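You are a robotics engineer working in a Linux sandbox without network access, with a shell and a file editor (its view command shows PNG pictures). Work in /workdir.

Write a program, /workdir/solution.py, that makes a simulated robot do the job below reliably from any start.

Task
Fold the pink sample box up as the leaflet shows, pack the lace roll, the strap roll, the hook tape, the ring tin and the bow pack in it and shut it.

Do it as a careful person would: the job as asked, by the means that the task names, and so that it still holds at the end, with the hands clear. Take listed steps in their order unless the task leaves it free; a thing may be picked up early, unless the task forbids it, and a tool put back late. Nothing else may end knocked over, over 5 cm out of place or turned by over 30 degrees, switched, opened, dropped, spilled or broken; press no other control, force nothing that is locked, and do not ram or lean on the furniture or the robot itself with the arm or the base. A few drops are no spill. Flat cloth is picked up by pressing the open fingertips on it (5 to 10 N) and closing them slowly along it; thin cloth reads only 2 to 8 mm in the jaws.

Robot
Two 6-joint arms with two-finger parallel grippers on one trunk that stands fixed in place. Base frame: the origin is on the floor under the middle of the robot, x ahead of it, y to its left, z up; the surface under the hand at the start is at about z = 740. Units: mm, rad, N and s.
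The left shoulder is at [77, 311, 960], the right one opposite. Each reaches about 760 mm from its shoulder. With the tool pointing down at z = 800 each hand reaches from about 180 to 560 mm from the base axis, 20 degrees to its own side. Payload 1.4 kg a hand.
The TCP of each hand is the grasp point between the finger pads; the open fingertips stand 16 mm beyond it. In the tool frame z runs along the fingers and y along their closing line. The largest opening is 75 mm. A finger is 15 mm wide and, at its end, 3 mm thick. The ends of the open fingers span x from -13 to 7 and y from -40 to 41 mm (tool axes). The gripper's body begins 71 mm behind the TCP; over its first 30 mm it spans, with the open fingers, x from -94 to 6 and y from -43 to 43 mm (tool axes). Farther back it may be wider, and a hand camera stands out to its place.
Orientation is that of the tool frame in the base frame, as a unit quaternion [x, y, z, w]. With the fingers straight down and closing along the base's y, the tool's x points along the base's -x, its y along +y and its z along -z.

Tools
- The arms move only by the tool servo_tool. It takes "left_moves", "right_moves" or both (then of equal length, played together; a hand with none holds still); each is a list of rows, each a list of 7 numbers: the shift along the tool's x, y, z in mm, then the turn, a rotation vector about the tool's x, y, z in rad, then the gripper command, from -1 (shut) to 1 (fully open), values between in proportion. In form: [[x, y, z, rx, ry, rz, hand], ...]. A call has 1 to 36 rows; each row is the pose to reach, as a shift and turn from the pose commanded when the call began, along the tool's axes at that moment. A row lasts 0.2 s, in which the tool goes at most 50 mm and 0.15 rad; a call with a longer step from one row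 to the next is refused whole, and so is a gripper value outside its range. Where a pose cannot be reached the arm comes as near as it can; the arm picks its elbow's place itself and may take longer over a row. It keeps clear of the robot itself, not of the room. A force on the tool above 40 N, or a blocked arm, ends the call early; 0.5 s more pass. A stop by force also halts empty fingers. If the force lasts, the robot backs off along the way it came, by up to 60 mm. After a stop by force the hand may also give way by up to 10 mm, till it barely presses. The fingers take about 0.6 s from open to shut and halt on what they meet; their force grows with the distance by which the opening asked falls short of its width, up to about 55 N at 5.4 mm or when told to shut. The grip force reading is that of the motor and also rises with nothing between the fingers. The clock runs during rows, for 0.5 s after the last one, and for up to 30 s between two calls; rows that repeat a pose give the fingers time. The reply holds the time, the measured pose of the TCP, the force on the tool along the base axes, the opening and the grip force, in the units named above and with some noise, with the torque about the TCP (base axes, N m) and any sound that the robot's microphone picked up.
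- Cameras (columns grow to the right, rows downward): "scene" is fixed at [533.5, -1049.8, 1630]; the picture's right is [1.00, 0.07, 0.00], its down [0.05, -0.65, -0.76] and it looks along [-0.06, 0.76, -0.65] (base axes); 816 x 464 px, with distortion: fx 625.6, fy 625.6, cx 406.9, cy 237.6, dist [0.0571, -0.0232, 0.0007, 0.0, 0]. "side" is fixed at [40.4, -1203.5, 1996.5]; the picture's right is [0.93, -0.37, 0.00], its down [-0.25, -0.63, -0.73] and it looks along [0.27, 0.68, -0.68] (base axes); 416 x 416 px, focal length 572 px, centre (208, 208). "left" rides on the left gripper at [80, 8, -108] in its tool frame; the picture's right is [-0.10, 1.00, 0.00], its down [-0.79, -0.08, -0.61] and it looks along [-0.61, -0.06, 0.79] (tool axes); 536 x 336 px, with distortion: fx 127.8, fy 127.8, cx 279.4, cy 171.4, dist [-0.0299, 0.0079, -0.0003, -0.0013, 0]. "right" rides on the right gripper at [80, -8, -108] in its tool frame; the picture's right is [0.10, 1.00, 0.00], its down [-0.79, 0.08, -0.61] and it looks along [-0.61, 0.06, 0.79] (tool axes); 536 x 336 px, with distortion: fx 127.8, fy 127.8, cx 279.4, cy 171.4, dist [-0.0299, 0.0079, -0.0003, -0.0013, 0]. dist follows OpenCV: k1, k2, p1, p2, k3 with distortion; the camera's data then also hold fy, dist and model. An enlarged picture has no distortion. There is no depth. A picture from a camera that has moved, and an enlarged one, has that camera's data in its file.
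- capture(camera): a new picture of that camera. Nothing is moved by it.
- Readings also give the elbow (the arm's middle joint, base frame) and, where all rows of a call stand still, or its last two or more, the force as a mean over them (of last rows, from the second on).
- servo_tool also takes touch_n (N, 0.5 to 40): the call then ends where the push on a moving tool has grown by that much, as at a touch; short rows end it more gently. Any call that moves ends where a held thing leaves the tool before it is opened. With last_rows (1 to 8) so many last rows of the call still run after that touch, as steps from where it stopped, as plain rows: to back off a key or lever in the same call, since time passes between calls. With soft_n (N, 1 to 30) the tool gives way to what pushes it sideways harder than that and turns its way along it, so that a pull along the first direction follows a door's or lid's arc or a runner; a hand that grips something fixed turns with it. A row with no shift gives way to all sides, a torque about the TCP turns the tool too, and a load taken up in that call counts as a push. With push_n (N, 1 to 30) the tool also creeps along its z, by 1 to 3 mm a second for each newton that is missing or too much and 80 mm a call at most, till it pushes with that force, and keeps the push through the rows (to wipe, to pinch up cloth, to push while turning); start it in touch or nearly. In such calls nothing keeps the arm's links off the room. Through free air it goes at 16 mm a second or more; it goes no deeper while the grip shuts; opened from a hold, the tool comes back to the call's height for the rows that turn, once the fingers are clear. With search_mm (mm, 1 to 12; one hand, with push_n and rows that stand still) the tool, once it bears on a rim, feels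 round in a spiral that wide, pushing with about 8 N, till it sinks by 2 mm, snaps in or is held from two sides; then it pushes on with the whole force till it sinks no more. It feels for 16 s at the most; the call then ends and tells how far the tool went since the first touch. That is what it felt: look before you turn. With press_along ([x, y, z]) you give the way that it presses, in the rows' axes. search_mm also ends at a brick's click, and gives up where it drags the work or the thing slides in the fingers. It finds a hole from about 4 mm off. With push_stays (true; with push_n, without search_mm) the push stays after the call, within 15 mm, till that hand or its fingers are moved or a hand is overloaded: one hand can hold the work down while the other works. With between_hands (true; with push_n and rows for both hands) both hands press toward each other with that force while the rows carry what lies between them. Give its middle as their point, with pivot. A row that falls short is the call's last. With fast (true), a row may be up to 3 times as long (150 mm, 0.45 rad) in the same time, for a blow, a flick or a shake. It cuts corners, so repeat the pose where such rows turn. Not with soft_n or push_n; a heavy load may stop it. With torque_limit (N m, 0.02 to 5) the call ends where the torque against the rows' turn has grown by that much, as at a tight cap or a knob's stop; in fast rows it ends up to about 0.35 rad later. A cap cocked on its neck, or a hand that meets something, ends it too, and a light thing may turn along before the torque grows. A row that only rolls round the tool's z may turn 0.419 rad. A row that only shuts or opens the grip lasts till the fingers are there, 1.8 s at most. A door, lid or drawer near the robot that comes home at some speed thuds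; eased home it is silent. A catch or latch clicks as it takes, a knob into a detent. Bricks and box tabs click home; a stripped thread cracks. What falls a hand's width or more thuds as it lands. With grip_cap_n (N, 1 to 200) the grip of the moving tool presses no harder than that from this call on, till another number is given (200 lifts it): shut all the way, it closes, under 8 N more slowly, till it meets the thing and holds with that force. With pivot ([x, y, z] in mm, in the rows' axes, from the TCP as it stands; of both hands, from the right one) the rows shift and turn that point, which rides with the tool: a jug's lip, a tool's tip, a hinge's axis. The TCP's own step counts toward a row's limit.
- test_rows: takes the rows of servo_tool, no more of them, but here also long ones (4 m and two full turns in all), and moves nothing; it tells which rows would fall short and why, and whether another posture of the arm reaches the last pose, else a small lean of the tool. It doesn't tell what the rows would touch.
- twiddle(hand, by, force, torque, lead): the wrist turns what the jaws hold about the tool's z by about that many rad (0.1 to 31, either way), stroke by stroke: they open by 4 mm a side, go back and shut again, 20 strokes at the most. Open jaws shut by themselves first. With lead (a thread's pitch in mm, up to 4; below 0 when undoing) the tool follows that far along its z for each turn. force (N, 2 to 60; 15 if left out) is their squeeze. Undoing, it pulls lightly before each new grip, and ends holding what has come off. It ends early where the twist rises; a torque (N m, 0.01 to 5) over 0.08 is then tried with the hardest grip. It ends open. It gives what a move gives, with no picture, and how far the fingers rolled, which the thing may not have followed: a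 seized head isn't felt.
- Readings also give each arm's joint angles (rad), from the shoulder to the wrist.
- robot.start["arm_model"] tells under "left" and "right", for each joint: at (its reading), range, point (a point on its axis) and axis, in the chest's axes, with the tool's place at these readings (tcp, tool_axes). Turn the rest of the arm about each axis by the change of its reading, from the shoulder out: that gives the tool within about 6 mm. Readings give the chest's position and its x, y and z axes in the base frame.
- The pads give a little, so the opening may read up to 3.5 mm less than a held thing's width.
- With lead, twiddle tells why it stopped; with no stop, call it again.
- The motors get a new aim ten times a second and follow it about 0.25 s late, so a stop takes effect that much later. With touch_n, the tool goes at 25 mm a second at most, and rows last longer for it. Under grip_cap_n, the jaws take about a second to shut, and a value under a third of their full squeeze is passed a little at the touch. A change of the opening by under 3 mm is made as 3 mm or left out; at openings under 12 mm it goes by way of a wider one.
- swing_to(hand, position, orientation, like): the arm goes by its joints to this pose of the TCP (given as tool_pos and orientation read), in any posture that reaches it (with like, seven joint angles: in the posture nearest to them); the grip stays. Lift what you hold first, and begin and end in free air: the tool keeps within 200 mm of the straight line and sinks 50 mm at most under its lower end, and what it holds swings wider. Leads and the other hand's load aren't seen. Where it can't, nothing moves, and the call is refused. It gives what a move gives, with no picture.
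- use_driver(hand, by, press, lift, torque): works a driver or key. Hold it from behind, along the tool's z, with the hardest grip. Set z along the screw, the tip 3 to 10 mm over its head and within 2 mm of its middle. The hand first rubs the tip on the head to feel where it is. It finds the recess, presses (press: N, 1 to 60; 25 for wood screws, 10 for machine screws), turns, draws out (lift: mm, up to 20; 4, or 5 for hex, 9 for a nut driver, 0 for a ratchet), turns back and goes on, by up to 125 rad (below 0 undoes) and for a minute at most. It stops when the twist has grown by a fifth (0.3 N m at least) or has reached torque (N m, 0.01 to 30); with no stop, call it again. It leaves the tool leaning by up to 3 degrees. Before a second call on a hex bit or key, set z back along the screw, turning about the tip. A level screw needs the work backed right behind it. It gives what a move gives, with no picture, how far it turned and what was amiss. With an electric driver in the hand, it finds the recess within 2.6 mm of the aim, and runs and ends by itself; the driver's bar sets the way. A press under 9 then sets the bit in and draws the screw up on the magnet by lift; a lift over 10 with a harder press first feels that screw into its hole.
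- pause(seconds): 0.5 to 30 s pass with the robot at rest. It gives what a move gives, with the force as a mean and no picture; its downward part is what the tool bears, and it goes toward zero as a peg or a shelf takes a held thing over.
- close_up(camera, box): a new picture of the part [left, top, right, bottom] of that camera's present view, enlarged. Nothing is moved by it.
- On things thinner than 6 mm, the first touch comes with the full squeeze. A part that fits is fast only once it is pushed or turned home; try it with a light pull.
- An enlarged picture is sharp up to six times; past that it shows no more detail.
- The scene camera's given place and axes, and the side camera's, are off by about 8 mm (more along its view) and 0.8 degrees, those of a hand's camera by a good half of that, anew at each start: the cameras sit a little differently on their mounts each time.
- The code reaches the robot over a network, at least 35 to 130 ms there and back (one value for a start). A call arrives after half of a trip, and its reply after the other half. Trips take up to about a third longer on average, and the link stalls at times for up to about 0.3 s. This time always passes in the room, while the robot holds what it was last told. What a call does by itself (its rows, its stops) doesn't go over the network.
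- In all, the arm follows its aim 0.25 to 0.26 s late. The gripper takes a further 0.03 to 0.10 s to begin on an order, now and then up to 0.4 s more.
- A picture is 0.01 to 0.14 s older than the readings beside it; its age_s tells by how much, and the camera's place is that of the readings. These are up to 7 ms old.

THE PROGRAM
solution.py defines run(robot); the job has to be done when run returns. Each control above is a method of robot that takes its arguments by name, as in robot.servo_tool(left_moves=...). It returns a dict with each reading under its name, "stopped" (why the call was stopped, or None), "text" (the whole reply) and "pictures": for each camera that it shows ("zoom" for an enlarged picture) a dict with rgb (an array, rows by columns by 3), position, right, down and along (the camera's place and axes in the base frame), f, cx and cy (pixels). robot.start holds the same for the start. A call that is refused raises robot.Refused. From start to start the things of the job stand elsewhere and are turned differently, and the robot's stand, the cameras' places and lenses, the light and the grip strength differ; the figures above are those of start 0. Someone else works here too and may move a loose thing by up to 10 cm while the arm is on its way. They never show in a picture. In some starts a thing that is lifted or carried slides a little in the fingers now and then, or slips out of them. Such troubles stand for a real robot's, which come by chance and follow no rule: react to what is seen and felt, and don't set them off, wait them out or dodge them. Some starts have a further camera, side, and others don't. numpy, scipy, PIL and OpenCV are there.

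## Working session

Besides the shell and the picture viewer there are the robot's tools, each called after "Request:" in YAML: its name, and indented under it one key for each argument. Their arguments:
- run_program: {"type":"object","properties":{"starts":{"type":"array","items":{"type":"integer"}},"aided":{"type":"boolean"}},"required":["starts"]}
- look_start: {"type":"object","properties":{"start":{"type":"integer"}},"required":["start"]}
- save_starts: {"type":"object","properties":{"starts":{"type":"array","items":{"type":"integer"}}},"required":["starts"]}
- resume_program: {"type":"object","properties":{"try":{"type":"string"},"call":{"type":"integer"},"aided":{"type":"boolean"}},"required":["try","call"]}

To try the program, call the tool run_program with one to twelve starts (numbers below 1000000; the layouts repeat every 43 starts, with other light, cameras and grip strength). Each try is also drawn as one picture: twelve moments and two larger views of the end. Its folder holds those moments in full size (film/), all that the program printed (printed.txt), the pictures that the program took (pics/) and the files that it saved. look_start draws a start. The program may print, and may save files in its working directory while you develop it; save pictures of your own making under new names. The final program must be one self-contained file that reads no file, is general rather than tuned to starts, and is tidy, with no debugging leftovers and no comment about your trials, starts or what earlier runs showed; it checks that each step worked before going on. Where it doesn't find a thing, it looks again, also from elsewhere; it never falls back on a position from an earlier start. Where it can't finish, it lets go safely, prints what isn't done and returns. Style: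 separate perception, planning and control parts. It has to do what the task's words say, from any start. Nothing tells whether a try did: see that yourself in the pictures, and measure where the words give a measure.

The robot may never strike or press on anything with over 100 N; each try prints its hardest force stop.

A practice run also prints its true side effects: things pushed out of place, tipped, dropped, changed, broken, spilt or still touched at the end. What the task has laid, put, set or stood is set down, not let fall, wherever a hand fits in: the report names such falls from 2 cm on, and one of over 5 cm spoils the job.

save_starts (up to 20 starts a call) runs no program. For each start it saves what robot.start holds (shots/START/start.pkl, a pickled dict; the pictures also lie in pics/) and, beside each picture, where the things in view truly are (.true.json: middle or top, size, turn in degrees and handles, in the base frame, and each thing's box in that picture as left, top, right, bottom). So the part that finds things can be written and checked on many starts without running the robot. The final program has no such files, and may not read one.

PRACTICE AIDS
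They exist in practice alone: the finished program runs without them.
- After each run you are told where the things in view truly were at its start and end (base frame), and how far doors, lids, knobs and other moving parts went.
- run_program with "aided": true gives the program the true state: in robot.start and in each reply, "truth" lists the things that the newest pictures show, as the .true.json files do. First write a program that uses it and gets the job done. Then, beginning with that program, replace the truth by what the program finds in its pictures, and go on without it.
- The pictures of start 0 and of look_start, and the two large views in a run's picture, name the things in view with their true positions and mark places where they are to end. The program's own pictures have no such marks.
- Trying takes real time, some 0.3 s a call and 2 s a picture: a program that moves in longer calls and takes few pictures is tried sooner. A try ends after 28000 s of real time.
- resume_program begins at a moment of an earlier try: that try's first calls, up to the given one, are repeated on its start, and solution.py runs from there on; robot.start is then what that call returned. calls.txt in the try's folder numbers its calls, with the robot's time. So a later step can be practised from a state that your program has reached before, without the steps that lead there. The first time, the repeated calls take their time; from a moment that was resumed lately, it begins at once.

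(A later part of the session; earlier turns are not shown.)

```bash
cd /workdir && cat n/f_skills.py
```

```text
# ---------------------------------------------------------------------------
# Control: the skills, each a planned move carried out under the eyes
# ---------------------------------------------------------------------------

def displacement(first, second):
    """How far the box's corners lie apart at two places."""
    return length(Carton(first).corners("base") - Carton(second).corners("base")).max()


class Skills:
    def __init__(self, rig, eyes, planner):
        self.rig, self.eyes, self.planner, self.room = rig, eyes, planner, eyes.room
        self.squeeze = 15           # on a flat panel's edge: enough to lift it, too little to make the standing finger skid
        self.flap_is_in = False

    @property
    def carton(self):
        return self.eyes.carton or Carton(level(430, 60, self.room.height, 0))

    # -- getting about and looking --

    def rise(self, arm, height=85):
        self.rig.shift(arm, 12 * Z, step=18)
        self.rig.move({arm: [Aim(arm.pose_at(self.planner.raised(arm, arm.aim.tool, height)))]})

    def travel(self, arm, aim, load=None):
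        """Up and across, to over an aim. An empty hand takes the aim's opening first."""
        rig = self.rig
        way, cost = self.planner.route(arm, aim, self.carton, load)
        if cost > 3 * UNFIT:
            raise Trouble("no clear way for the %s arm" % arm.side)
        arm.bias[:] = 0
        if np.abs(way[0] - arm.q).max() > 0.03:
            rig.move({arm: [Aim(arm.pose_at(way[0]))]}, hold=2 * arm.adrift)
        if load is None:
            rig.anchor(arm)
            across = [Aim(None, aim.width)] * 2 + [Aim(arm.pose_at(q)) for q in way[1:]]
            rig.move({arm: across}, step=38, swing=True, hold=1, grip_cap_n=200)
        else:
            rig.move({arm: [Aim(arm.pose_at(q)) for q in way[1:]]}, step=28, swing=True, hold=1)

    def go(self, arm, tool):
        if length(arm.aim.tool[:3, 3] - tool[:3, 3]) > 20 or length(rotvec(arm.aim.tool[:3, :3].T @ tool[:3, :3])) > 0.1:
            self.travel(arm, Aim(tool, 75))
            if length(arm.aim.tool[:3, 3] - tool[:3, 3]) > 20:
                self.rig.move({arm: [Aim(tool)]}, hold=1)

    def park(self, arm):
        self.go(arm, parking(arm))

    def look(self, arm, drift=3):
        """Bring the belief about the box up to date, from where the hand is."""
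        eyes = self.eyes
        if not (eyes.track(eyes.shoot(arm, edge_points(self.carton)), drift) or eyes.track(eyes.shoot(arm), 3 * drift)):
            raise Trouble("the box is not as expected")
        return self.carton

    def inspect(self, arm, names, elsewhere=False):
        """Go where some panels and the rest of the box show well, and measure the folds afresh."""
        self.park(self.rig.other(arm))
        self.go(arm, self.planner.inspection_pose(self.eyes.cameras[arm], self.carton, names, elsewhere))
        self.eyes.doubt_folds()
        return self.look(arm, 6)

    def approach(self, arm, aim_for, tolerance=1.5):
        """Go over a pose that is tied to the box, make sure that the box is still there, and go down to it."""
        before = self.carton
        self.travel(arm, aim_for(before))
        carton = self.look(arm)
        if displacement(before.place, carton.place) > 22:
            raise Trouble("the box has been moved")
        aim = aim_for(carton)
        self.rig.move({arm: [Aim(shifted(aim.tool, Z * (arm.aim.tool[2, 3] - aim.tool[2, 3]) * 0.9), aim.width), aim]}, step=25, hold=1)
        self.rig.settle(arm, tolerance)
        return carton

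    def hold_down(self, hold):
        self.park(self.rig.other(hold.arm))
        carton = self.approach(hold.arm, lambda carton: hold.aim(carton, 8), 2)
        self.rig.move({hold.arm: [hold.aim(carton), hold.aim(carton, 0, True)]}, step=10, hold=1)
        return carton

    def let_go(self):
        """Take both hands off the card."""
        for action in (self.rig.unload, lambda arm: self.rig.grip(arm, min(75, arm.width + 22), hold=2), self.rise):
            for arm in self.rig.arms:
                with contextlib.suppress(Trouble):
                    action(arm)

    # -- folding with one hand --

    def lift_off(self, grip, stand, tilt):
        """Open the jaws over a standing finger, then take the hand up."""
        rig, arm = self.rig, grip.arm
        rig.move({arm: [stand(tilt, 75, ask=75)] * 3}, step=8)
        rig.move({arm: [stand(tilt, 75, 0), stand(tilt - 4, 75, 0, height=8), stand(0, 75, 0, height=32)]}, step=22, turn=0.1, hold=1)
        rig.anchor(arm)

    def stroke(self, grip, dip, squeeze, peak):
        """Pinch a panel's edge, tilt the hand about the standing finger and let the jaws close, up to this fold at most.

        Gives "skidded" if the standing finger gave way, "reached" if the fold got to the peak, else None.
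        """
        rig, arm, carton, press = self.rig, grip.arm, self.carton, grip.press
        rest, outcome = grip.rest(carton), None
        inset, tilt = grip.inset(rest), grip.TILT
        least = grip.opening(inset, peak)

        def stand(tilt, width, press=press, ask=None, height=0):
            return grip.stand(carton, tilt, inset, height, width, press, ask)

        rig.move({arm: [stand(-dip, 75, 0, 75, 6 + dip)]}, step=15, hold=1)
        rig.settle(arm)
        rig.move({arm: [stand(-dip, 75, 0), stand(-dip, 75)]}, step=10, hold=1)
        with contextlib.suppress(Slip):
            rig.move({arm: [stand(-dip, grip.span(rest, 0), ask=least - 1.5)]}, hold=4, grip_cap_n=squeeze * grip.effort)
            slack = arm.width - grip.span(rest, 0)
            if slack < -12 and rest < 25:
                tilt, outcome = 0, "skidded"
            else:
                rig.move({arm: [stand(t, max(least, grip.span(rest, t) + slack)) for t in np.linspace(0, tilt, 9)]}, step=12, turn=0.08)
                if rest > 14:
                    rig.move({arm: [stand(tilt, arm.width)]}, step=8, hold=5)
                outcome = "reached" if arm.width < least + 2 else None
        self.lift_off(grip, stand, tilt)
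        self.eyes.expect([{grip.name: rest + more} for more in (22, 0, 36, 50)], 8)
        self.look(arm, 6)
        return outcome

    def raise_panel(self, grip, enough, peak):
        """Bend a panel up from the table, stroke by stroke, until it stays at this angle."""
        arm, misses, dip = grip.arm, 0, 3
        self.park(self.rig.other(arm))
        start = self.approach(arm, lambda carton: grip.stand(carton, 0, grip.inset(grip.rest(carton)), 30, 75, ask=75), 3)
        while grip.rest(self.carton) < enough and misses < 3 and displacement(start.place, self.carton.place) < 30:
            before = grip.rest(self.carton)
            outcome = self.stroke(grip, dip if before < 8 else 2, self.squeeze, peak)
            gain = grip.rest(self.carton) - before
            if outcome == "skidded":
                dip, self.squeeze = 7 - dip, max(11, self.squeeze - 1.5)
            elif gain < 10 and before < 30:
                self.squeeze = min(19, self.squeeze + 1.5)
            elif outcome == "reached" and peak_for(grip.rest(self.carton)) > peak - 35:
                peak += np.clip((enough + 3 - grip.rest(self.carton)) / 0.66, 0, 12)
            misses += gain < 4
        self.rise(arm)
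        self.inspect(arm, [grip.name])

    def overfold(self, grip, peak):
        """Press a standing panel over to this angle."""
        rig, arm, tilt = self.rig, grip.arm, grip.TILT
        self.park(rig.other(arm))
        carton = self.approach(arm, lambda carton: grip.stand(carton, 10, grip.inset(grip.rest(carton)), 45, 75, ask=75), 3)
        inset = grip.inset(grip.rest(carton))

        def stand(tilt, width, press=grip.press, ask=None, height=0):
            return grip.stand(carton, tilt, inset, height, width, press, width if ask is None else ask)

        flush, tilts = grip.opening(inset, 90 + tilt), np.linspace(10, tilt, 7)
        rig.move({arm: [stand(10, 75, 0, height=6)]}, step=15, hold=1)
        rig.settle(arm)
        rig.move({arm: [stand(10, 75, 0), stand(10, 75)]}, step=10, hold=1)
        self.eyes.expect([{grip.name: 86}, {grip.name: 72}, {}], 8)
        with contextlib.suppress(Slip):
            rig.move({arm: list(map(stand, tilts, np.linspace(70, flush, 7)))}, step=8, turn=0.06, grip_cap_n=30)
            widths = np.linspace(flush, grip.opening(inset, peak), 4)[1:]
            rig.move({arm: [stand(tilt, width, ask=width - 2) for width in np.repeat(widths, 2)]}, step=8, hold=16)
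        rig.move({arm: list(map(stand, tilts[::-1], np.linspace(32, 75, 7)))}, step=8, turn=0.08)
        self.lift_off(grip, stand, 10)
        self.rise(arm)

    def crease(self, grip, wanted):
        """Press a standing panel over, each time farther, until it springs back to this angle."""
        peak, start = peak_for(wanted) + grip.lag, self.carton
        for _ in range(3):
            self.overfold(grip, min(peak, grip.utmost))
            done = any(grip.rest(self.inspect(grip.arm, [grip.name], again)) > wanted - 2 for again in (False, True))
            if done or peak >= grip.utmost or displacement(start.place, self.carton.place) > 18:
                break
            peak += np.clip((wanted - grip.rest(self.carton)) / 0.66, 3, 8)

    def clasp(self, arm, aim, squeeze):
        """Go down over a standing panel and take it between the fingers."""
        self.rig.move({arm: [aim]}, step=15, hold=1)
        self.rig.grip(arm, 0, hold=3, grip_cap_n=squeeze)
        if not 1 < arm.width < 16:
            raise Trouble("the fingers have missed the card")

    def bend_back(self, clasp):
        """Take some of the set out of a fold."""
        rig, arm, name = self.rig, clasp.arm, clasp.grip.name
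        self.park(rig.other(arm))
        carton = self.approach(arm, lambda carton: clasp.aim(carton, 45, 30))
        rest, far = carton.folds[name], clasp.ends[-1].folds[name]
        self.clasp(arm, clasp.aim(carton), 20)
        self.eyes.expect([{name: rest - less} for less in (10, 0, 22)], 8)
        rig.move({arm: [clasp.aim(carton.folded({name: angle})) for angle in np.linspace(rest, far, 6)]}, step=10, hold=3)
        rig.move({arm: [clasp.aim(carton.folded({name: far + 25}))]}, step=10)
        rig.grip(arm, 25, hold=2)
        rig.shift(arm, -40 * arm.aim.tool[:3, 2], step=20)
        self.rise(arm)
        self.inspect(arm, [name])

    # -- moving the box --

    def draw(self, clasp):
        """Draw the box along by a standing wall."""
        rig, arm = self.rig, clasp.arm
        self.park(rig.other(arm))
        carton = self.approach(arm, lambda carton: clasp.aim(carton, 45, 32))
        self.clasp(arm, clasp.aim(carton), 20)
        sweep = self.planner.sweep(carton, clasp.ends[-1].place)
        rig.move({arm: [clasp.aim(state) for state in sweep]}, step=12, turn=0.06, hold=2)
        self.eyes.believe(sweep[-1])
        rig.grip(arm, 28, hold=2)
        self.rise(arm)
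        self.look(arm, 9)

    def drag(self, hold):
        """Drag the flat blank along under the fingertips."""
        arm, carton = hold.arm, self.hold_down(hold)
        aim = hold.aim(carton.placed(hold.places[-1]), 0, True)
        aim.force = aim.force + 0.35 * hold.press * unit(hold.places[-1][:3, 3] - carton.place[:3, 3] + 1e-6)
        self.rig.move({arm: [aim]}, step=10, hold=2)
        self.rig.move({arm: [Aim(arm.true(), force=-Z * hold.press)]}, step=15, hold=1)
        self.eyes.believe(carton.placed(shifted(carton.place, (arm.true() - hold.aim(carton).tool)[:3, 3] * [1, 1, 0])))
        self.rise(arm)
        self.look(arm, 12)

    # -- folding with two hands --

    def fold_ear(self, roll, hold):
        rig, arm, side = self.rig, roll.arm, PANELS[roll.name].parent
        self.hold_down(hold)
        carton = self.approach(arm, lambda carton: roll.entry(carton, 45))
        rig.move({arm: [roll.entry(carton)]}, step=15)
        self.clasp(arm, roll.aim(carton, roll.first), 20)
        self.eyes.expect([{roll.name: angle, side: carton.folds[side]} for angle in (85, 65, 45)] + [{}], [8, 3])
        rig.move({arm: [roll.aim(carton, angle) for angle in np.linspace(roll.first, roll.last, 8)]}, step=10, hold=15)
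        rig.move({arm: [roll.aim(carton, angle) for angle in (135, 115, 100, 90)]}, step=12)
        rig.grip(arm, 20, hold=2)
        self.rise(arm)
        self.rise(hold.arm)
        self.inspect(arm, [roll.name])

    def stand_front(self, roll, hold):
        """Stand the front wall up by its strip and catch it between the fingers."""
        rig, arm = self.rig, roll.arm
        self.hold_down(hold)
        carton = self.approach(arm, lambda carton: shifted_aim(roll.aim(carton, roll.from_rest(carton)[0]), 8 * Z), 0.8)
        self.eyes.expect([dict(zip(roll.PANELS, angles))
                          for angles in ((86, 84, 10, 95, 95), (86, 70, 5, 95, 95), *roll.FALLEN)] + [{}], [6, 8, 4, 5, 5])
        steps = roll.from_rest(carton)
        rig.move({arm: [roll.aim(carton, step) for step in steps]}, step=8, grip_cap_n=20)
        catch = roll.CATCH[-1:] if steps[-1] in roll.CARRY else roll.CATCH
        for first, last, rows in zip(steps[-1:] + catch, catch, (7, 3, 3)):
            rig.knead(arm, [roll.aim(carton, step) for step in np.linspace(first, last, rows + 1)[1:]], step=8)
        self.rise(hold.arm)
        self.park(hold.arm)
        if self.look(arm).folds["front wall"] < 65:
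            raise Trouble("the wall has got away")
        return carton

    def seat_tabs(self, roll, carton):
        """Squeeze the inner wall against the front wall till its tabs catch, then push it down by its faces."""
        rig, arm = self.rig, roll.arm
        for ask in (0, 11.5, 0):
            rig.knead(arm, [roll.aim(carton, (8, 10, 0, 9, 0, 1), ask)], step=8, hold=5, grip_cap_n=200)
        if not 5 < arm.width < 12:
            raise Trouble("the inner wall has not gone home")
        rig.move({arm: [roll.aim(carton, (8, 12, 0, 10, 0, 0), 28)] * 2 + [roll.aim(carton, (17, 32, 0, 28, 0, 0))]}, step=15, hold=1)
        rig.grip(arm, 7.5, hold=4)
        for down in (14, 23):
            rig.knead(arm, [roll.aim(carton, (8, 30, 0, 10, 0, down), 7.5)], step=8, hold=2)
        with contextlib.suppress(Slip):
            rig.unload(arm)
        rig.grip(arm, 28, hold=2)

    def press_top(self, roll, carton, along):
        """Press on the front wall's top."""
        rig, arm, aside = self.rig, roll.arm, carton.placed(carton.place @ level(along, 0, 0, 0))
        rig.move({arm: [roll.aim(aside, (3, 58, 0, 0, 0, 0))]}, step=15, hold=3, grip_cap_n=10)
        rig.settle(arm)
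        rig.move({arm: [roll.aim(aside, (3, 48, 0, 0, 0, press)) for press in (0, 22)]}, step=8, hold=3)
        rig.move({arm: [roll.aim(aside, (3, height, 0, 0, 0, 0)) for height in (48, 62)]}, step=15)

    def lock_front(self, roll, hold):
        """Stand the front wall up, roll its strip over the ears and seat its tabs in the base."""
        rig, arm, seated = self.rig, roll.arm, self.rig.clicks + 2
        carton = self.stand_front(roll, hold)
        self.eyes.expect([dict(zip(roll.PANELS + ("left side", "right side"), angles))
                          for angles in ((90, 84, 96, 90, 90, 89, 89), *roll.FALLEN[3:6])], 4)
        for step in roll.ROLL:
            rig.knead(arm, [roll.aim(carton, step)], step=8)
        if arm.tip()[2] > self.room.height + 28:
            raise Trouble("the strip has caught on an ear")
        for squeeze in (25, 40):
            if arm.width > 14:
                rig.knead(arm, [roll.aim(carton, (12, 10, 0, 15, 0, 1), 0)], step=8, hold=4, grip_cap_n=squeeze)
        for _ in range(3):
            self.seat_tabs(roll, carton)
            if rig.clicks >= seated:
                break
            rig.move({arm: [roll.aim(carton, (17, 10, 0, 28, 0, 0))]}, step=12)
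        rig.move({arm: [roll.aim(carton, (17, 75, 0, 28, 0, 0))]}, step=20, hold=1)
        rig.anchor(arm)
        carton = self.look(arm, 6)
        for along in (0, -35, 35):
            if carton.folds["front wall"] > 80 and (rig.clicks < seated or not along):
                self.press_top(roll, carton, along)
        self.rise(arm)
        self.inspect(arm, roll.PANELS)

    def crease_lid(self, lift, hold):
        """Lift the lid by a wing, so far that it stays off the table."""
        rig, arm = self.rig, lift.arm
        self.hold_down(hold)
        carton = self.approach(arm, lambda carton: shifted_aim(lift.aim(carton, 0, 30), 45 * Z))
        self.clasp(arm, lift.aim(carton, 0), 10)
        self.eyes.expect([{"back wall": angle, "lid": angle / 6} for angle in (15, 6, 24, 0)], [5, 3])
        rig.move({arm: [lift.aim(carton, angle) for angle in np.linspace(0, lift.TOP, 7)]}, step=18, hold=8)
        rig.move({arm: [lift.aim(carton, angle) for angle in np.linspace(lift.TOP, 18, 5)]}, step=22)
        rig.grip(arm, 25, hold=2)
        rig.shift(arm, -35 * arm.aim.tool[:3, 2], step=20)
        self.rise(hold.arm)
        self.look(arm, 6)

    def lift_lid(self, push):
        """Push the lid up from where it rests, through the move's steps."""
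        arm, steps = push.arm, push.from_rest(self.carton)
        carton = self.approach(arm, lambda carton: shifted_aim(push.aim(carton, steps[0]), 38 * carton.place[:3, 1]), 3)
        self.rig.move({arm: [push.aim(carton, step) for step in steps]}, step=14, hold=2)
        return carton

    def stand_lid(self, push, hold):
        """Push the back wall upright and let it sink back to where it rests."""
        rig, arm = self.rig, push.arm
        self.hold_down(hold)
        carton = self.lift_lid(push)
        self.eyes.expect(LidPush.RESTS, [6, 8])
        rig.wait(5)
        rig.move({arm: [push.aim(carton, step) for step in push.RAISE[:2:-1]]}, step=20)
        rig.shift(arm, 40 * carton.place[:3, 1], step=20)
        self.rise(hold.arm)
        self.inspect(hold.arm, ["back wall"])

    def lower_lid(self, push, tuck):
        """One hand brings the lid over while the other chocks the box and then goes over the lid's corner."""
        rig, arm, chock = self.rig, push.arm, Chock(tuck.grip, push.grip)
        self.hold_down(chock)
        carton = self.lift_lid(push)
        self.eyes.expect([{"back wall": 90, "lid": lid} for lid in (62, 72, 82)] + LidPush.RESTS[1::4], [2, 4])
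        for step in push.SHUT:
            if sum(step[:2]) > carton.folds["back wall"] + carton.folds["lid"]:
                rig.move({arm: [push.aim(carton, step)]}, step=6, hold=1)
                rig.settle(arm, 3.5)
        rig.move({arm: [push.aim(carton, push.BEAR)]}, step=6, hold=1)
        rig.move({chock.arm: [chock.aim(carton), chock.aim(carton, 6)]}, step=10)
        rig.move({chock.arm: [chock.aim(carton, 24), chock.aim(carton, 115), tuck.on_lid(carton, 46, -10, 70)]}, step=18, hold=2)
        seen = self.look(chock.arm, 6)
        self.eyes.expect([{"back wall": 90, "lid": lid, "lid flap": flap} for lid, flap in ((90, 90), (82, 90), (76, 66))] + LidPush.RESTS,
                         [4, 5, 6])
        if seen.folds["back wall"] + seen.folds["lid"] < 130 or displacement(carton.place, seen.place) > 35:
            raise Trouble("the lid has not come over")
        return seen

    def back_up(self, chock, carton):
        """Take a hand off the lid and chock the box from behind with it."""
        rig, arm = self.rig, chock.arm
        rig.unload(arm)
        off = shifted_aim(arm.aim, 14 * Z + 3 * carton.place[:3, 1])
        rig.move({arm: [off] + [chock.aim(carton, height) for height in (48, 22, 8)]}, step=12, hold=2)
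        rig.settle(arm, 2)
        rig.move({arm: [chock.aim(carton), chock.aim(carton, 0, True)]}, step=8, hold=1)

    def lead_flap(self, tuck, carton, tilt, width):
        """Bend the flap in between the fingers and take the lid down. True if it has gone home, which it cannot with the flap outside."""
        rig, arm = self.rig, tuck.arm
        rig.move({arm: [tuck.on_lid(carton, 67, tilt, 70, 1.2)]}, step=10, hold=1)
        rig.knead(arm, [tuck.on_lid(carton, 67, tilt, opening, 1.2) for opening in np.linspace(70, width, 6)], hold=1)
        for step in tuck.LEAD:
            rig.knead(arm, [tuck.corner(carton, step)], step=5, turn=0.05, hold=2)
            rig.settle(arm, 2)
        steps = [(step[0], *tuck.pinch(carton, *step[:3]), step[3])] + tuck.PRESS
        for first, last in zip(steps, steps[1:]):
            if arm.tip()[2] > self.room.height + WALL + 2:
                rig.knead(arm, [tuck.on_lid(carton, *step) for step in np.linspace(first, last, 5)[1:]], step=6, turn=0.06, hold=2)
            arm.bias /= 2
        return arm.tip()[2] < self.room.height + WALL + 6

    def shut_lid(self, push, tuck):
        """Take the lid over by its corner, lead the flap down behind the front wall and press the lid home."""
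        rig, arm, chock, self.flap_is_in = self.rig, tuck.arm, Chock(push.grip, tuck.grip), False
        flap, carton = self.carton.folds["lid flap"], self.lower_lid(push, tuck)
        tilt, width = tuck.pinch(carton, 67, np.clip(flap, 55, 70), 28)
        rig.move({arm: [tuck.on_lid(carton, 54, tilt, 70), tuck.on_lid(carton, 66, tilt, 70, 1.2)]}, step=10, hold=2)
        self.back_up(chock, carton)
        if not any(self.lead_flap(tuck, carton, tilt, width) for _ in range(3)):
            raise Trouble("the flap does not go in")
        rig.move({chock.arm: [chock.aim(carton, height) for height in (0, 24)]}, step=15)
        for hand in (chock.arm, arm):
            self.rise(hand, 210)
        self.flap_is_in = True
        rig.wait(3)
        self.inspect(arm, ["back wall"])

    # -- picking and placing --

    def refind(self, arm, thing, reach):
        """From over a thing: where it lies now. In the box it shows less well."""
        score, place = self.eyes.spot(self.eyes.shoot(arm, thing.corners()), thing, reach)
        if score < (0.27 if lies_inside(self.carton, thing) else 0.42):
            raise Trouble("the %s is not where it should be" % thing.name)
        thing.place, thing.seen = place, True

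    def transfer(self, pick, put):
        """Pick a thing up and set it down elsewhere; a place in the box goes along with the box."""
        rig, arm, thing = self.rig, pick.arm, pick.thing
        self.park(rig.other(arm))
        self.travel(arm, pick.aim(ask=pick.width))
        rig.move({arm: [pick.aim(60)]}, hold=1)
        self.refind(arm, thing, 12)
        rig.move({arm: [pick.aim(32, place=thing.place)]}, step=20, hold=1)
        rig.settle(arm, 1.2)
        rig.move({arm: [pick.aim(place=thing.place)]}, step=12, hold=1)
        rig.grip(arm, 0, hold=4, grip_cap_n=14)
        if abs(arm.width - pick.span + 1) > 5:
            raise Trouble("the fingers have missed the " + thing.name)
        held, origin, target = inverse(arm.aim.tool) @ thing.place, thing.place, put.place
        try:
            self.travel(arm, put.aim(), thing)
            thing.place, before = arm.aim.tool @ held, self.carton.place
            if lies_inside(self.carton, thing):
                target = self.look(arm).place @ inverse(before) @ target
                if displacement(before, self.carton.place) > 22:
                    raise Trouble("the box has been moved")
        except Trouble:
            if arm.width > pick.span - 8:
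                thing.place = arm.aim.tool @ held
                self.travel(arm, pick.aim(place=origin), thing)
                self.set_down(pick, origin)
            raise
        self.set_down(put, target)

    def set_down(self, grasp, place):
        rig, arm, thing = self.rig, grasp.arm, grasp.thing
        height = arm.aim.tool[2, 3] - grasp.aim(place=place).tool[2, 3]
        rig.move({arm: [grasp.aim(height, place=place), grasp.aim(min(height, 34), place=place)]}, step=18, hold=1)
        rig.settle(arm, 1.5)
        rig.move({arm: [grasp.aim(-1, place=place)]}, step=10, hold=2)
        if arm.width < grasp.span - 8:
            raise Trouble("the %s has slipped" % thing.name)
        rig.grip(arm, grasp.span + 9, hold=3)
        rig.move({arm: [grasp.aim(30, place=place), grasp.aim(70, place=place)]}, step=16, hold=1)
        rig.grip(arm, 75, hold=2)
        thing.place = place
        self.refind(arm, thing, 15)
```

```bash
cd /workdir && cat n/g_job.py
```

```text
# ---------------------------------------------------------------------------
# The job
# ---------------------------------------------------------------------------

SIDES = "left", "right"


class Step:
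    """A part of the folding: what it needs of the hands, what they do, and the folds that it should leave."""

    TRIES = 6

    def __init__(self, what, need, act, result, lack, slack=0, bearable=2.3, on_table=False, mishaps=()):
        self.what, self.need, self.act, self.result = what, need, act, result
        self.outcomes = [result, *mishaps]
        self.lack, self.slack = lack, slack         # by how many degrees it is not done; how many will do at a pinch
        self.bearable, self.on_table = bearable, on_table
        self.tries, self.passed = 0, False

    def is_due(self, carton):
        """The more often it has been tried, the less is asked; once it has passed, it is due only if it has come well undone."""
        if self.passed:
            return self.lack(carton) > self.slack + 2 + 3 * (self.tries >= self.TRIES)
        return self.lack(carton) > self.slack * min(1, self.tries / 3) + 3 * (self.tries >= self.TRIES)


def short_of(angle, *names):
    return lambda carton: angle - sum(carton.folds[name] for name in names)


class Job:
    def __init__(self, robot):
        self.rig = Rig(robot)
        self.arms, self.eyes = self.rig.arms, Eyes(self.rig)
        self.room = self.eyes.room
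        self.planner = Planner(self.room, self.arms)
        self.skills = Skills(self.rig, self.eyes, self.planner)
        self.doing = "finding the blank and the things"

    @property
    def carton(self):
        return self.eyes.carton

    # -- looking around --

    def overviews(self):
        """Ever longer lists of scans, by both hands and from more and more lookouts."""
        scans = []
        for arm in self.arms:
            self.skills.park(arm)
        for tools in zip(*map(lookouts, self.arms)):
            for arm, tool in zip(self.arms, tools):
                self.skills.go(arm, tool)
                scans.append(self.eyes.scan(arm))
            yield scans

    def survey(self):
        """Find the blank and the room, calibrate both arms on the blank, and find the things."""
        eyes, skills = self.eyes, self.skills
        for scans in self.overviews():
            for scan in scans[-2:]:
                eyes.sight_blank(scan[0].balance())
            views = [view for scan in scans for view in scan[1:]]
            if len(scans) > 2 and self.carton and eyes.find_room(views):
                break
        else:
            raise Trouble("the blank, the table or the leaflet is not in sight")
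        for arm in self.arms:
            skills.park(self.rig.other(arm))
            seen = 0
            for tool in self.planner.sighting_poses(eyes.cameras[arm], self.carton, 11):
                skills.go(arm, tool)
                seen += eyes.sight_blank(eyes.shoot(arm, edge_points(self.carton)))
            if seen < 6:
                raise Trouble("the %s hand's camera does not make out the blank" % arm.side)
        eyes.find_room(views)
        if not eyes.find_things(views):
            self.take_stock()
        for thing in self.room.things:
            if thing.place is None:
                raise Trouble("the %s is not in sight" % thing.name)

    def take_stock(self):
        """Find the box and the loose things anew. A thing that stays hidden is taken to be where it was seen last."""
        eyes, box_found = self.eyes, False
        for thing in self.room.loose_things:
            thing.seen = False
        for scans in self.overviews():
            box_found = any([eyes.track(scan[0], 9) for scan in scans[-2:]]) or box_found
            views = [view for scan in scans for view in scan[1:]]
            if (eyes.find_things(views, 125) or len(scans) > 4 and eyes.find_things(views)) and box_found:
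                return
        if not box_found:
            raise Trouble("the box is not in sight")

    def recover(self, outcomes=()):
        """Let go, and find out how things stand; the folds may be as in one of some outcomes."""
        if any(outcomes):
            self.eyes.expect(self.eyes.outcomes + outcomes, 6)
        for last in (False, False, True):
            self.skills.let_go()
            for arm in self.arms * any(outcomes):
                with contextlib.suppress(Trouble):
                    self.skills.inspect(arm, [name for outcome in outcomes for name in outcome], last)
            try:
                return self.take_stock()
            except Trouble:
                if last:
                    raise

    # -- making room --

    def put_aside(self, thing, sweep):
        for _ in range(3):
            cost, pick, put = self.planner.grasps(self.carton, thing, free_spots(self.planner, thing, sweep))
            if cost >= UNFIT:
                break
            try:
                return self.skills.transfer(pick, put)
            except Trouble:
                self.recover()
        raise Trouble("the %s cannot be put aside" % thing.name)

    def standing_walls(self):
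        return [name for name in ("left side", "right side", "front wall") if self.carton.folds[name] > 60]

    def move_box(self, place):
        """Draw the box to a place, in as many goes as the arms' reach asks for."""
        for _ in range(4):
            if displacement(self.carton.place, place) < 14:
                return
            plans = []
            for share in (1, 0.6, 0.3):
                sweep = self.planner.sweep(self.carton, between(self.carton.place, place, share))[::3]
                need = Clasp.need(self.arms, self.standing_walls(), sweep) if self.standing_walls() else \
                    Need(self.carton, Hold.options(self.arms, [(0, y) for y in (0, 50, 100)], 12, places=[sweep[-1].place]))
                cost, move, _ = self.planner.meet(need)
                plans.append((cost + 3 * (1 - share), move))
            cost, move = min(plans, key=lambda plan: plan[0])
            if cost >= UNFIT:
                raise Trouble("the box cannot be moved")
            (self.skills.draw if self.standing_walls() else self.skills.drag)(move)

    def arrange(self, steps, fussy):
        """The move and the helper for the first of these steps, after moving the box and the things if need be."""
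        step, planner = steps[0], self.planner
        needs = [step.need(self.carton)]
        cost, move, helper = planner.meet(needs[0])
        if cost > step.bearable - fussy or planner.overhang(self.carton.place, step.on_table) > 0:
            carton = self.carton
            for done, later in zip(steps, steps[1:]):
                carton = carton.folded(done.result)
                if later.lack(carton) > 0:
                    needs.append(later.need(carton))
            place, things = planner.best_place(self.carton, needs, step.on_table, bool(self.standing_walls()))
            if place is not None:
                for thing in things:
                    self.put_aside(thing, planner.sweep(self.carton, place))
                self.move_box(place)
                cost, move, helper = planner.meet(step.need(self.carton))
        if cost >= UNFIT:
            raise Trouble("the hands cannot get at it")
        return [move] if helper is None else [move, helper]

    # -- folding --

    def next_step(self, steps):
        """The first step that is due. That an earlier one has come undone has to be seen twice."""
        for step in steps:
            if step.passed and step.result and step.is_due(self.carton):
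                for arm in self.arms:
                    with contextlib.suppress(Trouble):
                        self.skills.inspect(arm, list(step.result), True)
            step.passed = not step.is_due(self.carton)
            if not step.passed:
                return step

    def perform(self, steps):
        """Do steps in their order, each until it is seen to be done."""
        for step in iter(lambda: self.next_step(steps), None):
            self.doing, self.planner.whim = step.what, 0.6 * bool(step.tries)
            if step.tries >= step.TRIES:
                raise Trouble("it does not stay as it should")
            step.tries += 1
            try:
                step.act(*self.arrange(steps[steps.index(step):], 0.5 * min(step.tries - 1, 2)))
            except Trouble as trouble:
                print("%s: %s; trying again" % (step.what, trouble))
                self.recover(step.outcomes)
        self.planner.whim = 0

    def easiest_first(self, chains):
        """Chains of steps whose order is free, joined into one."""
        return sum(sorted(chains, key=lambda chain: self.planner.meet(chain[0].need(self.carton))[0]), [])

    def raising(self, name, enough, peak, result):
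        panels = Straddle(None, name, 1, 0, 0).panels
        return Step("bending up the " + name, lambda carton: Straddle.need(self.arms, carton, name),
                    lambda grip: self.skills.raise_panel(grip, enough, peak),
                    {name: result}, short_of(enough, *panels), 3)

    def standing(self, name, wanted, slack):
        return [self.raising(name, 55, 128, 70),
                Step("creasing the " + name, lambda carton: Overfold.need(self.arms, carton, name),
                     lambda grip: self.skills.crease(grip, wanted), {name: wanted}, short_of(wanted - 2, name), slack)]

    def side_steps(self):
        return self.easiest_first([self.standing(side + " side", 88, 6) for side in SIDES])

    def front_steps(self):
        ears = [[Step("folding in the " + name, functools.partial(Roll.need, self.arms, name=name), self.skills.fold_ear,
                      {name: 88}, short_of(enough, name), 6)]
                for end, enough in (("front", 76), ("back", 84)) for name in ("left %s ear" % end, "right %s ear" % end)]
        front = "front wall", "wall top", "inner wall"
        return self.easiest_first(ears) + [
            self.raising("wall top", 20, 100, 25),
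            Step("locking the front wall", functools.partial(RollOver.need, self.arms), self.skills.lock_front,
                 dict(zip(front, (90, 84, 96))), short_of(255, *front), bearable=2.8,
                 mishaps=[dict(zip(front, folds)) for folds in RollOver.FALLEN])]

    def wing_steps(self):
        flap = "lid flap"
        return self.easiest_first([self.standing(side + " lid wing", 89, 2) for side in SIDES]) + [
            self.raising(flap, 56, peak_for(58), 60),
            Step("easing the lid flap", lambda carton: Clasp.need(self.arms, [flap], [carton, carton.folded({flap: 26})]),
                 self.skills.bend_back, {}, lambda carton: carton.folds[flap] - 67, 8, bearable=4)]

    def lid_steps(self):
        lid = "back wall", "lid"
        return [Step("lifting the lid", functools.partial(WingLift.need, self.arms), self.skills.crease_lid,
                     {"back wall": 15, "lid": 3}, short_of(12, *lid), 3, on_table=True),
                Step("standing the back wall up", functools.partial(LidPush.need, self.arms, shutting=False), self.skills.stand_lid,
                     {"back wall": 45, "lid": 7}, short_of(36, "back wall"), 8, on_table=True, mishaps=LidPush.RESTS),
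                Step("shutting the lid", functools.partial(LidPush.need, self.arms, shutting=True), self.skills.shut_lid,
                     {"back wall": 90, "lid": 90}, lambda carton: short_of(175, *lid)(carton) + 90 * (not self.skills.flap_is_in),
                     on_table=True, mishaps=[{"back wall": 90, "lid": 75}] + LidPush.RESTS)]

    # -- packing --

    def pack(self, thing, bearable):
        """Put a thing into the box, if that costs no more than this; if need be, first where the other hand gets at it."""
        self.doing, planner = "packing the " + thing.name, self.planner
        for attempt in range(5):
            if thing.packed:
                return
            planner.whim = 0.4 * (attempt > 1)
            cost, pick, put = planner.grasps(self.carton, thing, slots(self.carton, thing, self.room.things))
            if cost > bearable:
                spots = free_spots(planner, thing, [self.carton] * 2, roles(self.arms, self.carton, -Y)[0])
                cost, pick, put = planner.grasps(self.carton, thing, spots)
                if cost > bearable + 1.5 or length(put.place[:3, 3] - thing.place[:3, 3]) < 70:
                    return
            try:
                self.skills.transfer(pick, put)
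            except Trouble as trouble:
                print("%s: %s; trying again" % (self.doing, trouble))
                self.recover()
            thing.packed = thing.seen and lies_inside(self.carton, thing) and lies_apart(thing.place, self.room.things)

    def make_way(self):
        """Draw the box aside for one of the things that are left."""
        for thing in self.room.loose_things:
            place = self.planner.place_beside(self.carton, thing)
            if place is not None:
                try:
                    return self.move_box(place)
                except Trouble:
                    self.recover()

    def pack_all(self):
        for bearable in (2.6, 3.2, 4.5, 4.5, 4.5, 8):
            for thing in sorted(self.room.things, key=lambda thing: thing.is_round):        # a block needs more choice of places
                self.pack(thing, bearable)
            if 4 < bearable < 8:
                self.make_way()
        if self.room.loose_things:
            self.doing = "packing the " + " and the ".join(thing.name for thing in self.room.loose_things)
            raise Trouble("the hands cannot get it into the box")

    def run(self):
        self.survey()
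        self.fold_and_pack()

    def fold_and_pack(self):
        steps = []
        for more in (self.side_steps, self.front_steps, self.wing_steps):
            steps += more()
            self.perform(steps)
        lift, stand, shut = self.lid_steps()
        self.perform([lift, stand])
        self.pack_all()
        self.perform([shut])
        for arm in self.arms:
            self.skills.park(arm)


def run(robot):
    job = Job(robot)
    try:
        job.run()
        print("The box is folded, packed and shut.")
    except (Trouble, robot.Refused) as trouble:
        job.skills.let_go()
        print("Not done: %s and what comes after it (%s)." % (job.doing, trouble))
```

```bash
cd /workdir && sed -n 1,260p n/e_moves.py
```

```text
# ---------------------------------------------------------------------------
# Planning: the moves, each in many variants. A move has an arm, a dislike,
# and stages by which it is judged.
# ---------------------------------------------------------------------------

def crease_of(carton, name, along=0.0):
    """A point of a panel's crease, and the way out from it while the panel lies flat."""
    panel = PANELS[name]
    T = carton.frame(panel.parent)
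    return apply(T, panel.crease + panel.axis * (panel.edge @ panel.axis + along)), T[:3, :3] @ panel.out


def peak_for(rest):
    """How far a crease has to be bent so that it springs back to this angle."""
    return rest / 0.66 + 14


class Straddle:
    """One hand across a crease: one finger stands on the parent panel, the other lifts the edge."""

    TILT = 32
    LEANS = -12, -6, 0, 6, 12

    def __init__(self, arm, name, side, lean, along, press=22):
        self.arm, self.name, self.side, self.lean, self.along = arm, name, side, lean, along
        self.effort = 1.3 if name == "lid flap" else 1.08 if "wing" in name else 1      # short, wide panels are stiffer
        self.press = press * self.effort
        self.panels = (name, "inner wall") if name == "wall top" else (name,)
        self.depth = sum(PANELS[panel].depth for panel in self.panels)
        self.dislike = abs(lean) / 60 + (lean / 24) ** 2 + abs(along) / 300 + (22 - press) / 8

    def rest(self, carton):
        return sum(carton.folds[panel] for panel in self.panels)

    def axes(self, out, tilt):
        return frame(out * sind(tilt) - Z * cosd(tilt), y=(out * cosd(tilt) + Z * sind(tilt)) * self.side) \
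            @ rot(self.lean * DEG * Y)

    def stand(self, carton, tilt, inset, height, width, press=0, ask=None):
        """The inner fingertip `inset` inside the crease and `height` over the card."""
        crease, out = crease_of(carton, self.name, self.along)
        axes = self.axes(out, tilt)
        tip = np.array([5 * np.clip(-10 * axes[2, 0], -1, 1), -self.side * width / 2, 16])
        return aim_tip(axes, crease - out * inset + Z * (CARD / 2 + height), ask, -Z * press, tip)

    def clasp(self, carton, angle, radius, ask=None):
        """The fingers flat on both faces of the panel, their tips `radius` from the crease."""
        crease, out = crease_of(carton, self.name, self.along)
        return aim_tip(self.axes(out, angle - 90), crease + radius * (out * cosd(angle) + Z * sind(angle)), ask)

    def inset(self, rest):
        return min(68 - self.depth * cosd(rest), 0.7 * self.depth)

    def span(self, rest, tilt):
        """The opening at which the edge stays where it met the outer finger."""
        inset = self.inset(rest)
        rise = min(0.85, (max(0, self.depth * sind(rest) - 2) + inset * sind(tilt)) / self.depth)
        return self.depth * np.sqrt(1 - rise ** 2) + inset * cosd(tilt)

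    def opening(self, inset, angle):
        """The opening at which the fully tilted hand has the panel at this angle."""
        beyond = (angle - 90 - self.TILT) * DEG
        if beyond < 0:
            return inset * cosd(self.TILT) - self.depth * np.sin(beyond) + CARD / 2
        return inset * (cosd(self.TILT) - sind(self.TILT) * np.tan(beyond)) + CARD / 2 / np.cos(beyond)

    def stances(self, carton, inset, steps):
        touch = self.panels + (PANELS[self.name].parent,)
        return [Stage(self.stand(carton, tilt, inset, 0, width, self.press), carton, touch, width) for tilt, width in steps]

    def stages(self, carton):
        return self.stances(carton, self.inset(self.rest(carton)), ((-5, 75), (self.TILT, 45), (self.TILT, 25)))

    @classmethod
    def need(cls, arms, carton, name):
        reach = 25 if "wing" in name or name == "wall top" else 56
        return Need(carton, [cls(arm, name, side, lean, along * reach, press) for arm in arms for side in (1, -1)
                             for lean in cls.LEANS for along in (-1, -0.5, 0, 0.5, 1) for press in (22, 19.5)])


class Overfold(Straddle):
    """The same grip from farther inside: the outer fingertip passes over the crease and presses the panel down."""

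    LEANS = -24, -16, -8, 0, 8, 16, 24

    @property
    def lag(self):
        """By how many degrees the panel stays behind the jaws, because the arm gives way."""
        return 12 if "wing" in self.name else 20

    @property
    def utmost(self):
        """Beyond this the fingertip slips past the panel's edge."""
        return 163 if "wing" in self.name else 172

    def inset(self, rest):
        return min(69 - self.depth * cosd(rest), 48 if "wing" in self.name else 52)

    def stages(self, carton):
        return self.stances(carton, self.inset(self.rest(carton)), ((10, 75), (self.TILT, 28)))


class Clasp:
    """A standing panel between the fingers: to draw the box to a place by it, or to bend it back."""

    def __init__(self, grip, ends):
        self.arm, self.grip, self.ends = grip.arm, grip, ends
        self.dislike = abs(grip.lean) / 60 + abs(grip.along) / 150

    def aim(self, carton, height=0, ask=None):
        return shifted_aim(self.grip.clasp(carton, carton.folds[self.grip.name], 17, ask), Z * height)

    def stages(self, carton):
        return [Stage(self.aim(state), state, (self.grip.name,), 30) for state in self.ends]

    @classmethod
    def need(cls, arms, names, states):
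        return Need(states[0], [cls(Straddle(arm, name, side, lean, along), states) for arm in arms for name in names
                                for side in (1, -1) for lean in range(-30, 31, 10) for along in (-30, 0, 30)])


class Hold:
    """Fingertips pressed on a panel that lies on the table: both if the hand stands level, else shut."""

    def __init__(self, arm, spot, turn, lean, press, tilt=0, places=()):
        self.arm, self.spot, self.turn, self.lean, self.tilt, self.press = arm, spot, turn, lean, tilt, press
        self.width, self.places = 0 if tilt else 60, places
        self.dislike = np.hypot(lean, tilt) / 60 + 0.2 * bool(tilt)

    def aim(self, carton, height=0, pressing=False):
        axes = carton.place[:3, :3] @ frame(-Z, x=heading(self.turn * DEG)) @ rot([self.tilt * DEG, self.lean * DEG, 0])
        tip = np.array([5 * np.clip(-10 * axes[2, 0], -1, 1), -3 * np.sign(axes[2, 1]) * bool(self.tilt), 16])
        return aim_tip(axes, apply(carton.place, [*self.spot, CARD + height]), self.width, -Z * self.press * pressing, tip)

    def stages(self, carton):
        flat = [name for name in ("base", "front wall", "wall top", "inner wall", "back wall", "lid") if abs(carton.folds[name]) < 10]
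        return [Stage(self.aim(state, 0, True), state, flat, margin=self.press / 2)
                for state in [carton] + [carton.placed(place) for place in self.places]]

    @classmethod
    def options(cls, arms, spots, press, tilts=(0,), places=()):
        return [cls(arm, spot, turn, lean, press, tilt, places) for arm in arms for spot in spots for turn in range(0, 360, 30)
                for lean in (-24, -12, 0, 12, 24) for tilt in tilts]


def roles(arms, carton, direction):
    """The arm on the side to which this direction of the box points, and the other one."""
    return arms[::-1] if (carton.place[:3, :3] @ direction)[1] < 0 else arms


class Roll:
    """An ear taken from above between the fingers and turned about its crease."""

    def __init__(self, arm, name, side, lean, first):
        self.arm, self.name, self.side, self.lean, self.first = arm, name, side, lean, first
        self.last = 154 if "back" in name else 143
        self.dislike = abs(lean) / 50 + (first / 40 if first < 30 else 0)

    def aim(self, carton, angle):
        return self.around(carton.folded({self.name: angle, PANELS[self.name].parent: 88 if angle > 30 else 94}))

    def around(self, carton):
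        panel, T = PANELS[self.name], carton.frame(self.name)
        up = X * np.sign(panel.edge[0])
        axes = frame(-up, x=panel.out * self.side) @ rot(self.lean * DEG * Y)
        return aim_tip(T[:3, :3] @ axes, apply(T, panel.crease + up * 125 + panel.out * (34 + 6 * self.side)))

    def entry(self, carton, height=0):
        """The hand turned as for the first angle, but with its open jaws round the ear as that stands."""
        return aim_tip(self.aim(carton, self.first).tool[:3, :3], apply(self.around(carton).tool, TIP) + Z * height, 44)

    def stages(self, carton):
        touch = (self.name, PANELS[self.name].parent)
        return [Stage(self.entry(carton), carton, touch)] + \
            [Stage(self.aim(carton, a), carton.folded({self.name: a}), touch, 20) for a in (self.first, self.last, 70)]

    @classmethod
    def need(cls, arms, carton, name):
        rest = carton.folds[name]
        rolls = [cls(arm, name, side, lean, first) for arm in arms for side in (1, -1) for lean in range(-24, 25, 8)
                 for first in ((0, 10, 20) if rest < 15 else (rest,))]
        spots = [(x, y) for x in (-40, 40) for y in (-150, -110, -40, 40, 160, 240)]
        return Need(carton, rolls, Hold.options(arms, spots, 12))


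class RollOver:
    """The leading fingertip lifts the front strip by its edge, stands the wall up and rolls the rest in."""

    # inset from the crease, height, tilt, opening, push inward, push down; the wall's fold and the strip's
    LIFT = [(-88, 4, -25, 0, 4, 0, 0, 27), (-81, 17, -25, 0, 4.6, 0, 0, 42), (-72, 30, -25, 0, 4.3, -0.5, 6, 53),
            (-60, 43, -25, 0, 4, -1, 14, 59), (-46, 53, -25, 0, 4, -1, 26, 61), (-31, 61, -25, 0, 4, 0, 37, 63),
            (-14, 66, -25, 0, 3.8, 1.3, 50, 65), (6, 67, -18, 0, 3.2, 2.6, 66, 66), (28, 63, -6, 0, 1.8, 4.2, 87, 68)]
    # A curled strip stays between the open jaws while the outer finger lifts the wall.
    CARRY = [(inset, height, -25, 75, 5.5 * sind(wall), -5.5 * cosd(wall), wall, 100)
             for inset, height, wall in ((27, 35, 14), (32, 46, 30), (42, 59, 50), (54, 66, 70), (65, 68, 88))]
    # The jaws open over the strip, and the outer finger comes down behind the wall.
    CATCH = [(31, 62, -6, 50, 1.2, 4.2, 88, 70), (33, 55, -25, 50, 0.8, 5.5, 86, 80), (34, 52, -24, 44, 0.6, 6, 86, 84)]
    ROLL = [(36, 44, -18, 42, 0.5, 8), (34, 33, -10, 39, 0.5, 10), (29, 23, -3, 34, 0, 10), (23, 14, 0, 27, 0, 7), (20, 9, 0, 23, 0, 3)]
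    PANELS = "front wall", "wall top", "inner wall", "left front ear", "right front ear"
    FALLEN = [(0, 40, 0), (14, 58, 0), (32, 58, 0), (50, 58, 0), (13, 55, 58), (52, 55, 60), (14, 108, 9)]       # how they may spring back

    def __init__(self, arm, side, lean, along):
        self.arm, self.grip = arm, Straddle(arm, "front wall", side, lean, along)
        self.dislike = self.grip.dislike + abs(along) / 100

    def aim(self, carton, step, ask=None):
        inset, height, tilt, width, inward, down = step[:6]
        aim = self.grip.stand(carton, tilt, inset, height - CARD, width, ask=width if ask is None else ask)
        aim.force, aim.tip = inward * carton.place[:3, 1] - down * Z, aim.tip * [1, -1 if width > 70 else 1, 1]
        return aim

    def from_rest(self, carton):
        """The lift's steps from where the strip's edge rests now; a strip that is folded more takes a lower arc."""
        wall, strip = carton.folds["front wall"], carton.folds["wall top"] + carton.folds["inner wall"]
        if strip > 85:
            steps = [step for step in self.CARRY if step[6] > min(wall, 80) - 10]
            return [(steps[0][0] - gap, steps[0][1], -25, 75, 0, 0, wall, strip) for gap in (26, 12)] + steps
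        _, y, z = apply(inverse(carton.place) @ carton.frame("inner wall"), PANELS["inner wall"].edge)
        inset, height, scale = y - PANELS["front wall"].crease[1], max(3, z - 17), 1 - max(0, strip - 60) / 160
        return [(inset - gap, height, -25, 0, 0, 0, wall, strip) for gap in (20, 8)] + \
            [(step[0] * scale, step[1] * scale, *step[2:]) for step in self.LIFT if step[0] * scale > inset or step[6] > 80]

    def stages(self, carton):
        steps = self.from_rest(carton)
        return [Stage(self.aim(carton, step), carton.folded({"front wall": step[6], "wall top": step[7], "inner wall": 0}), self.PANELS)
                for step in steps[1:-2:3] + steps[-1:] + self.CATCH[1:2]]

    @classmethod
    def need(cls, arms, carton):
        arm, helper = roles(arms, carton, -Y)
        return Need(carton, [cls(arm, side, lean, along) for side in (1, -1) for lean in range(-24, 25, 8) for along in (-20, 0, 20)],
                    Hold.options([helper], list(itertools.product((-20, 0, 20), (20, 35))), 20, (-25, 0, 25)))


class WingLift:
    """A standing wing lightly between the fingers, in which it may swivel, carried up along the lid's arc."""

    TOP = 56

    def __init__(self, arm, name, side, lean, follow):
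        self.arm, self.follow = arm, follow
        self.grip = Straddle(arm, name, side, lean, 20 * PANELS[name].axis[1])
        self.dislike = abs(lean) / 60 + (1 - follow) / 2

    @staticmethod
    def raised(carton, angle):
        return carton.folded({"back wall": 0.75 * angle, "lid": 0.25 * angle})

    def aim(self, carton, angle, ask=None):
        flat = self.raised(carton, 0)
        clasp = self.grip.clasp(flat, carton.folds[self.grip.name], 15)
        T = self.raised(carton, angle).frame("lid")
        tool = T @ inverse(flat.frame("lid")) @ clasp.tool
        swivel = about(carton.place[:3, 0], apply(tool, [0, 0, 6]), -(1 - self.follow) * angle * DEG)
        return Aim(swivel @ tool, ask, T[:3, 2] * min(1.5, angle / 25))

    def stages(self, carton):
        return [Stage(self.aim(carton, a), self.raised(carton, a), (self.grip.name,), 20) for a in (0, self.TOP / 2, self.TOP)]
```

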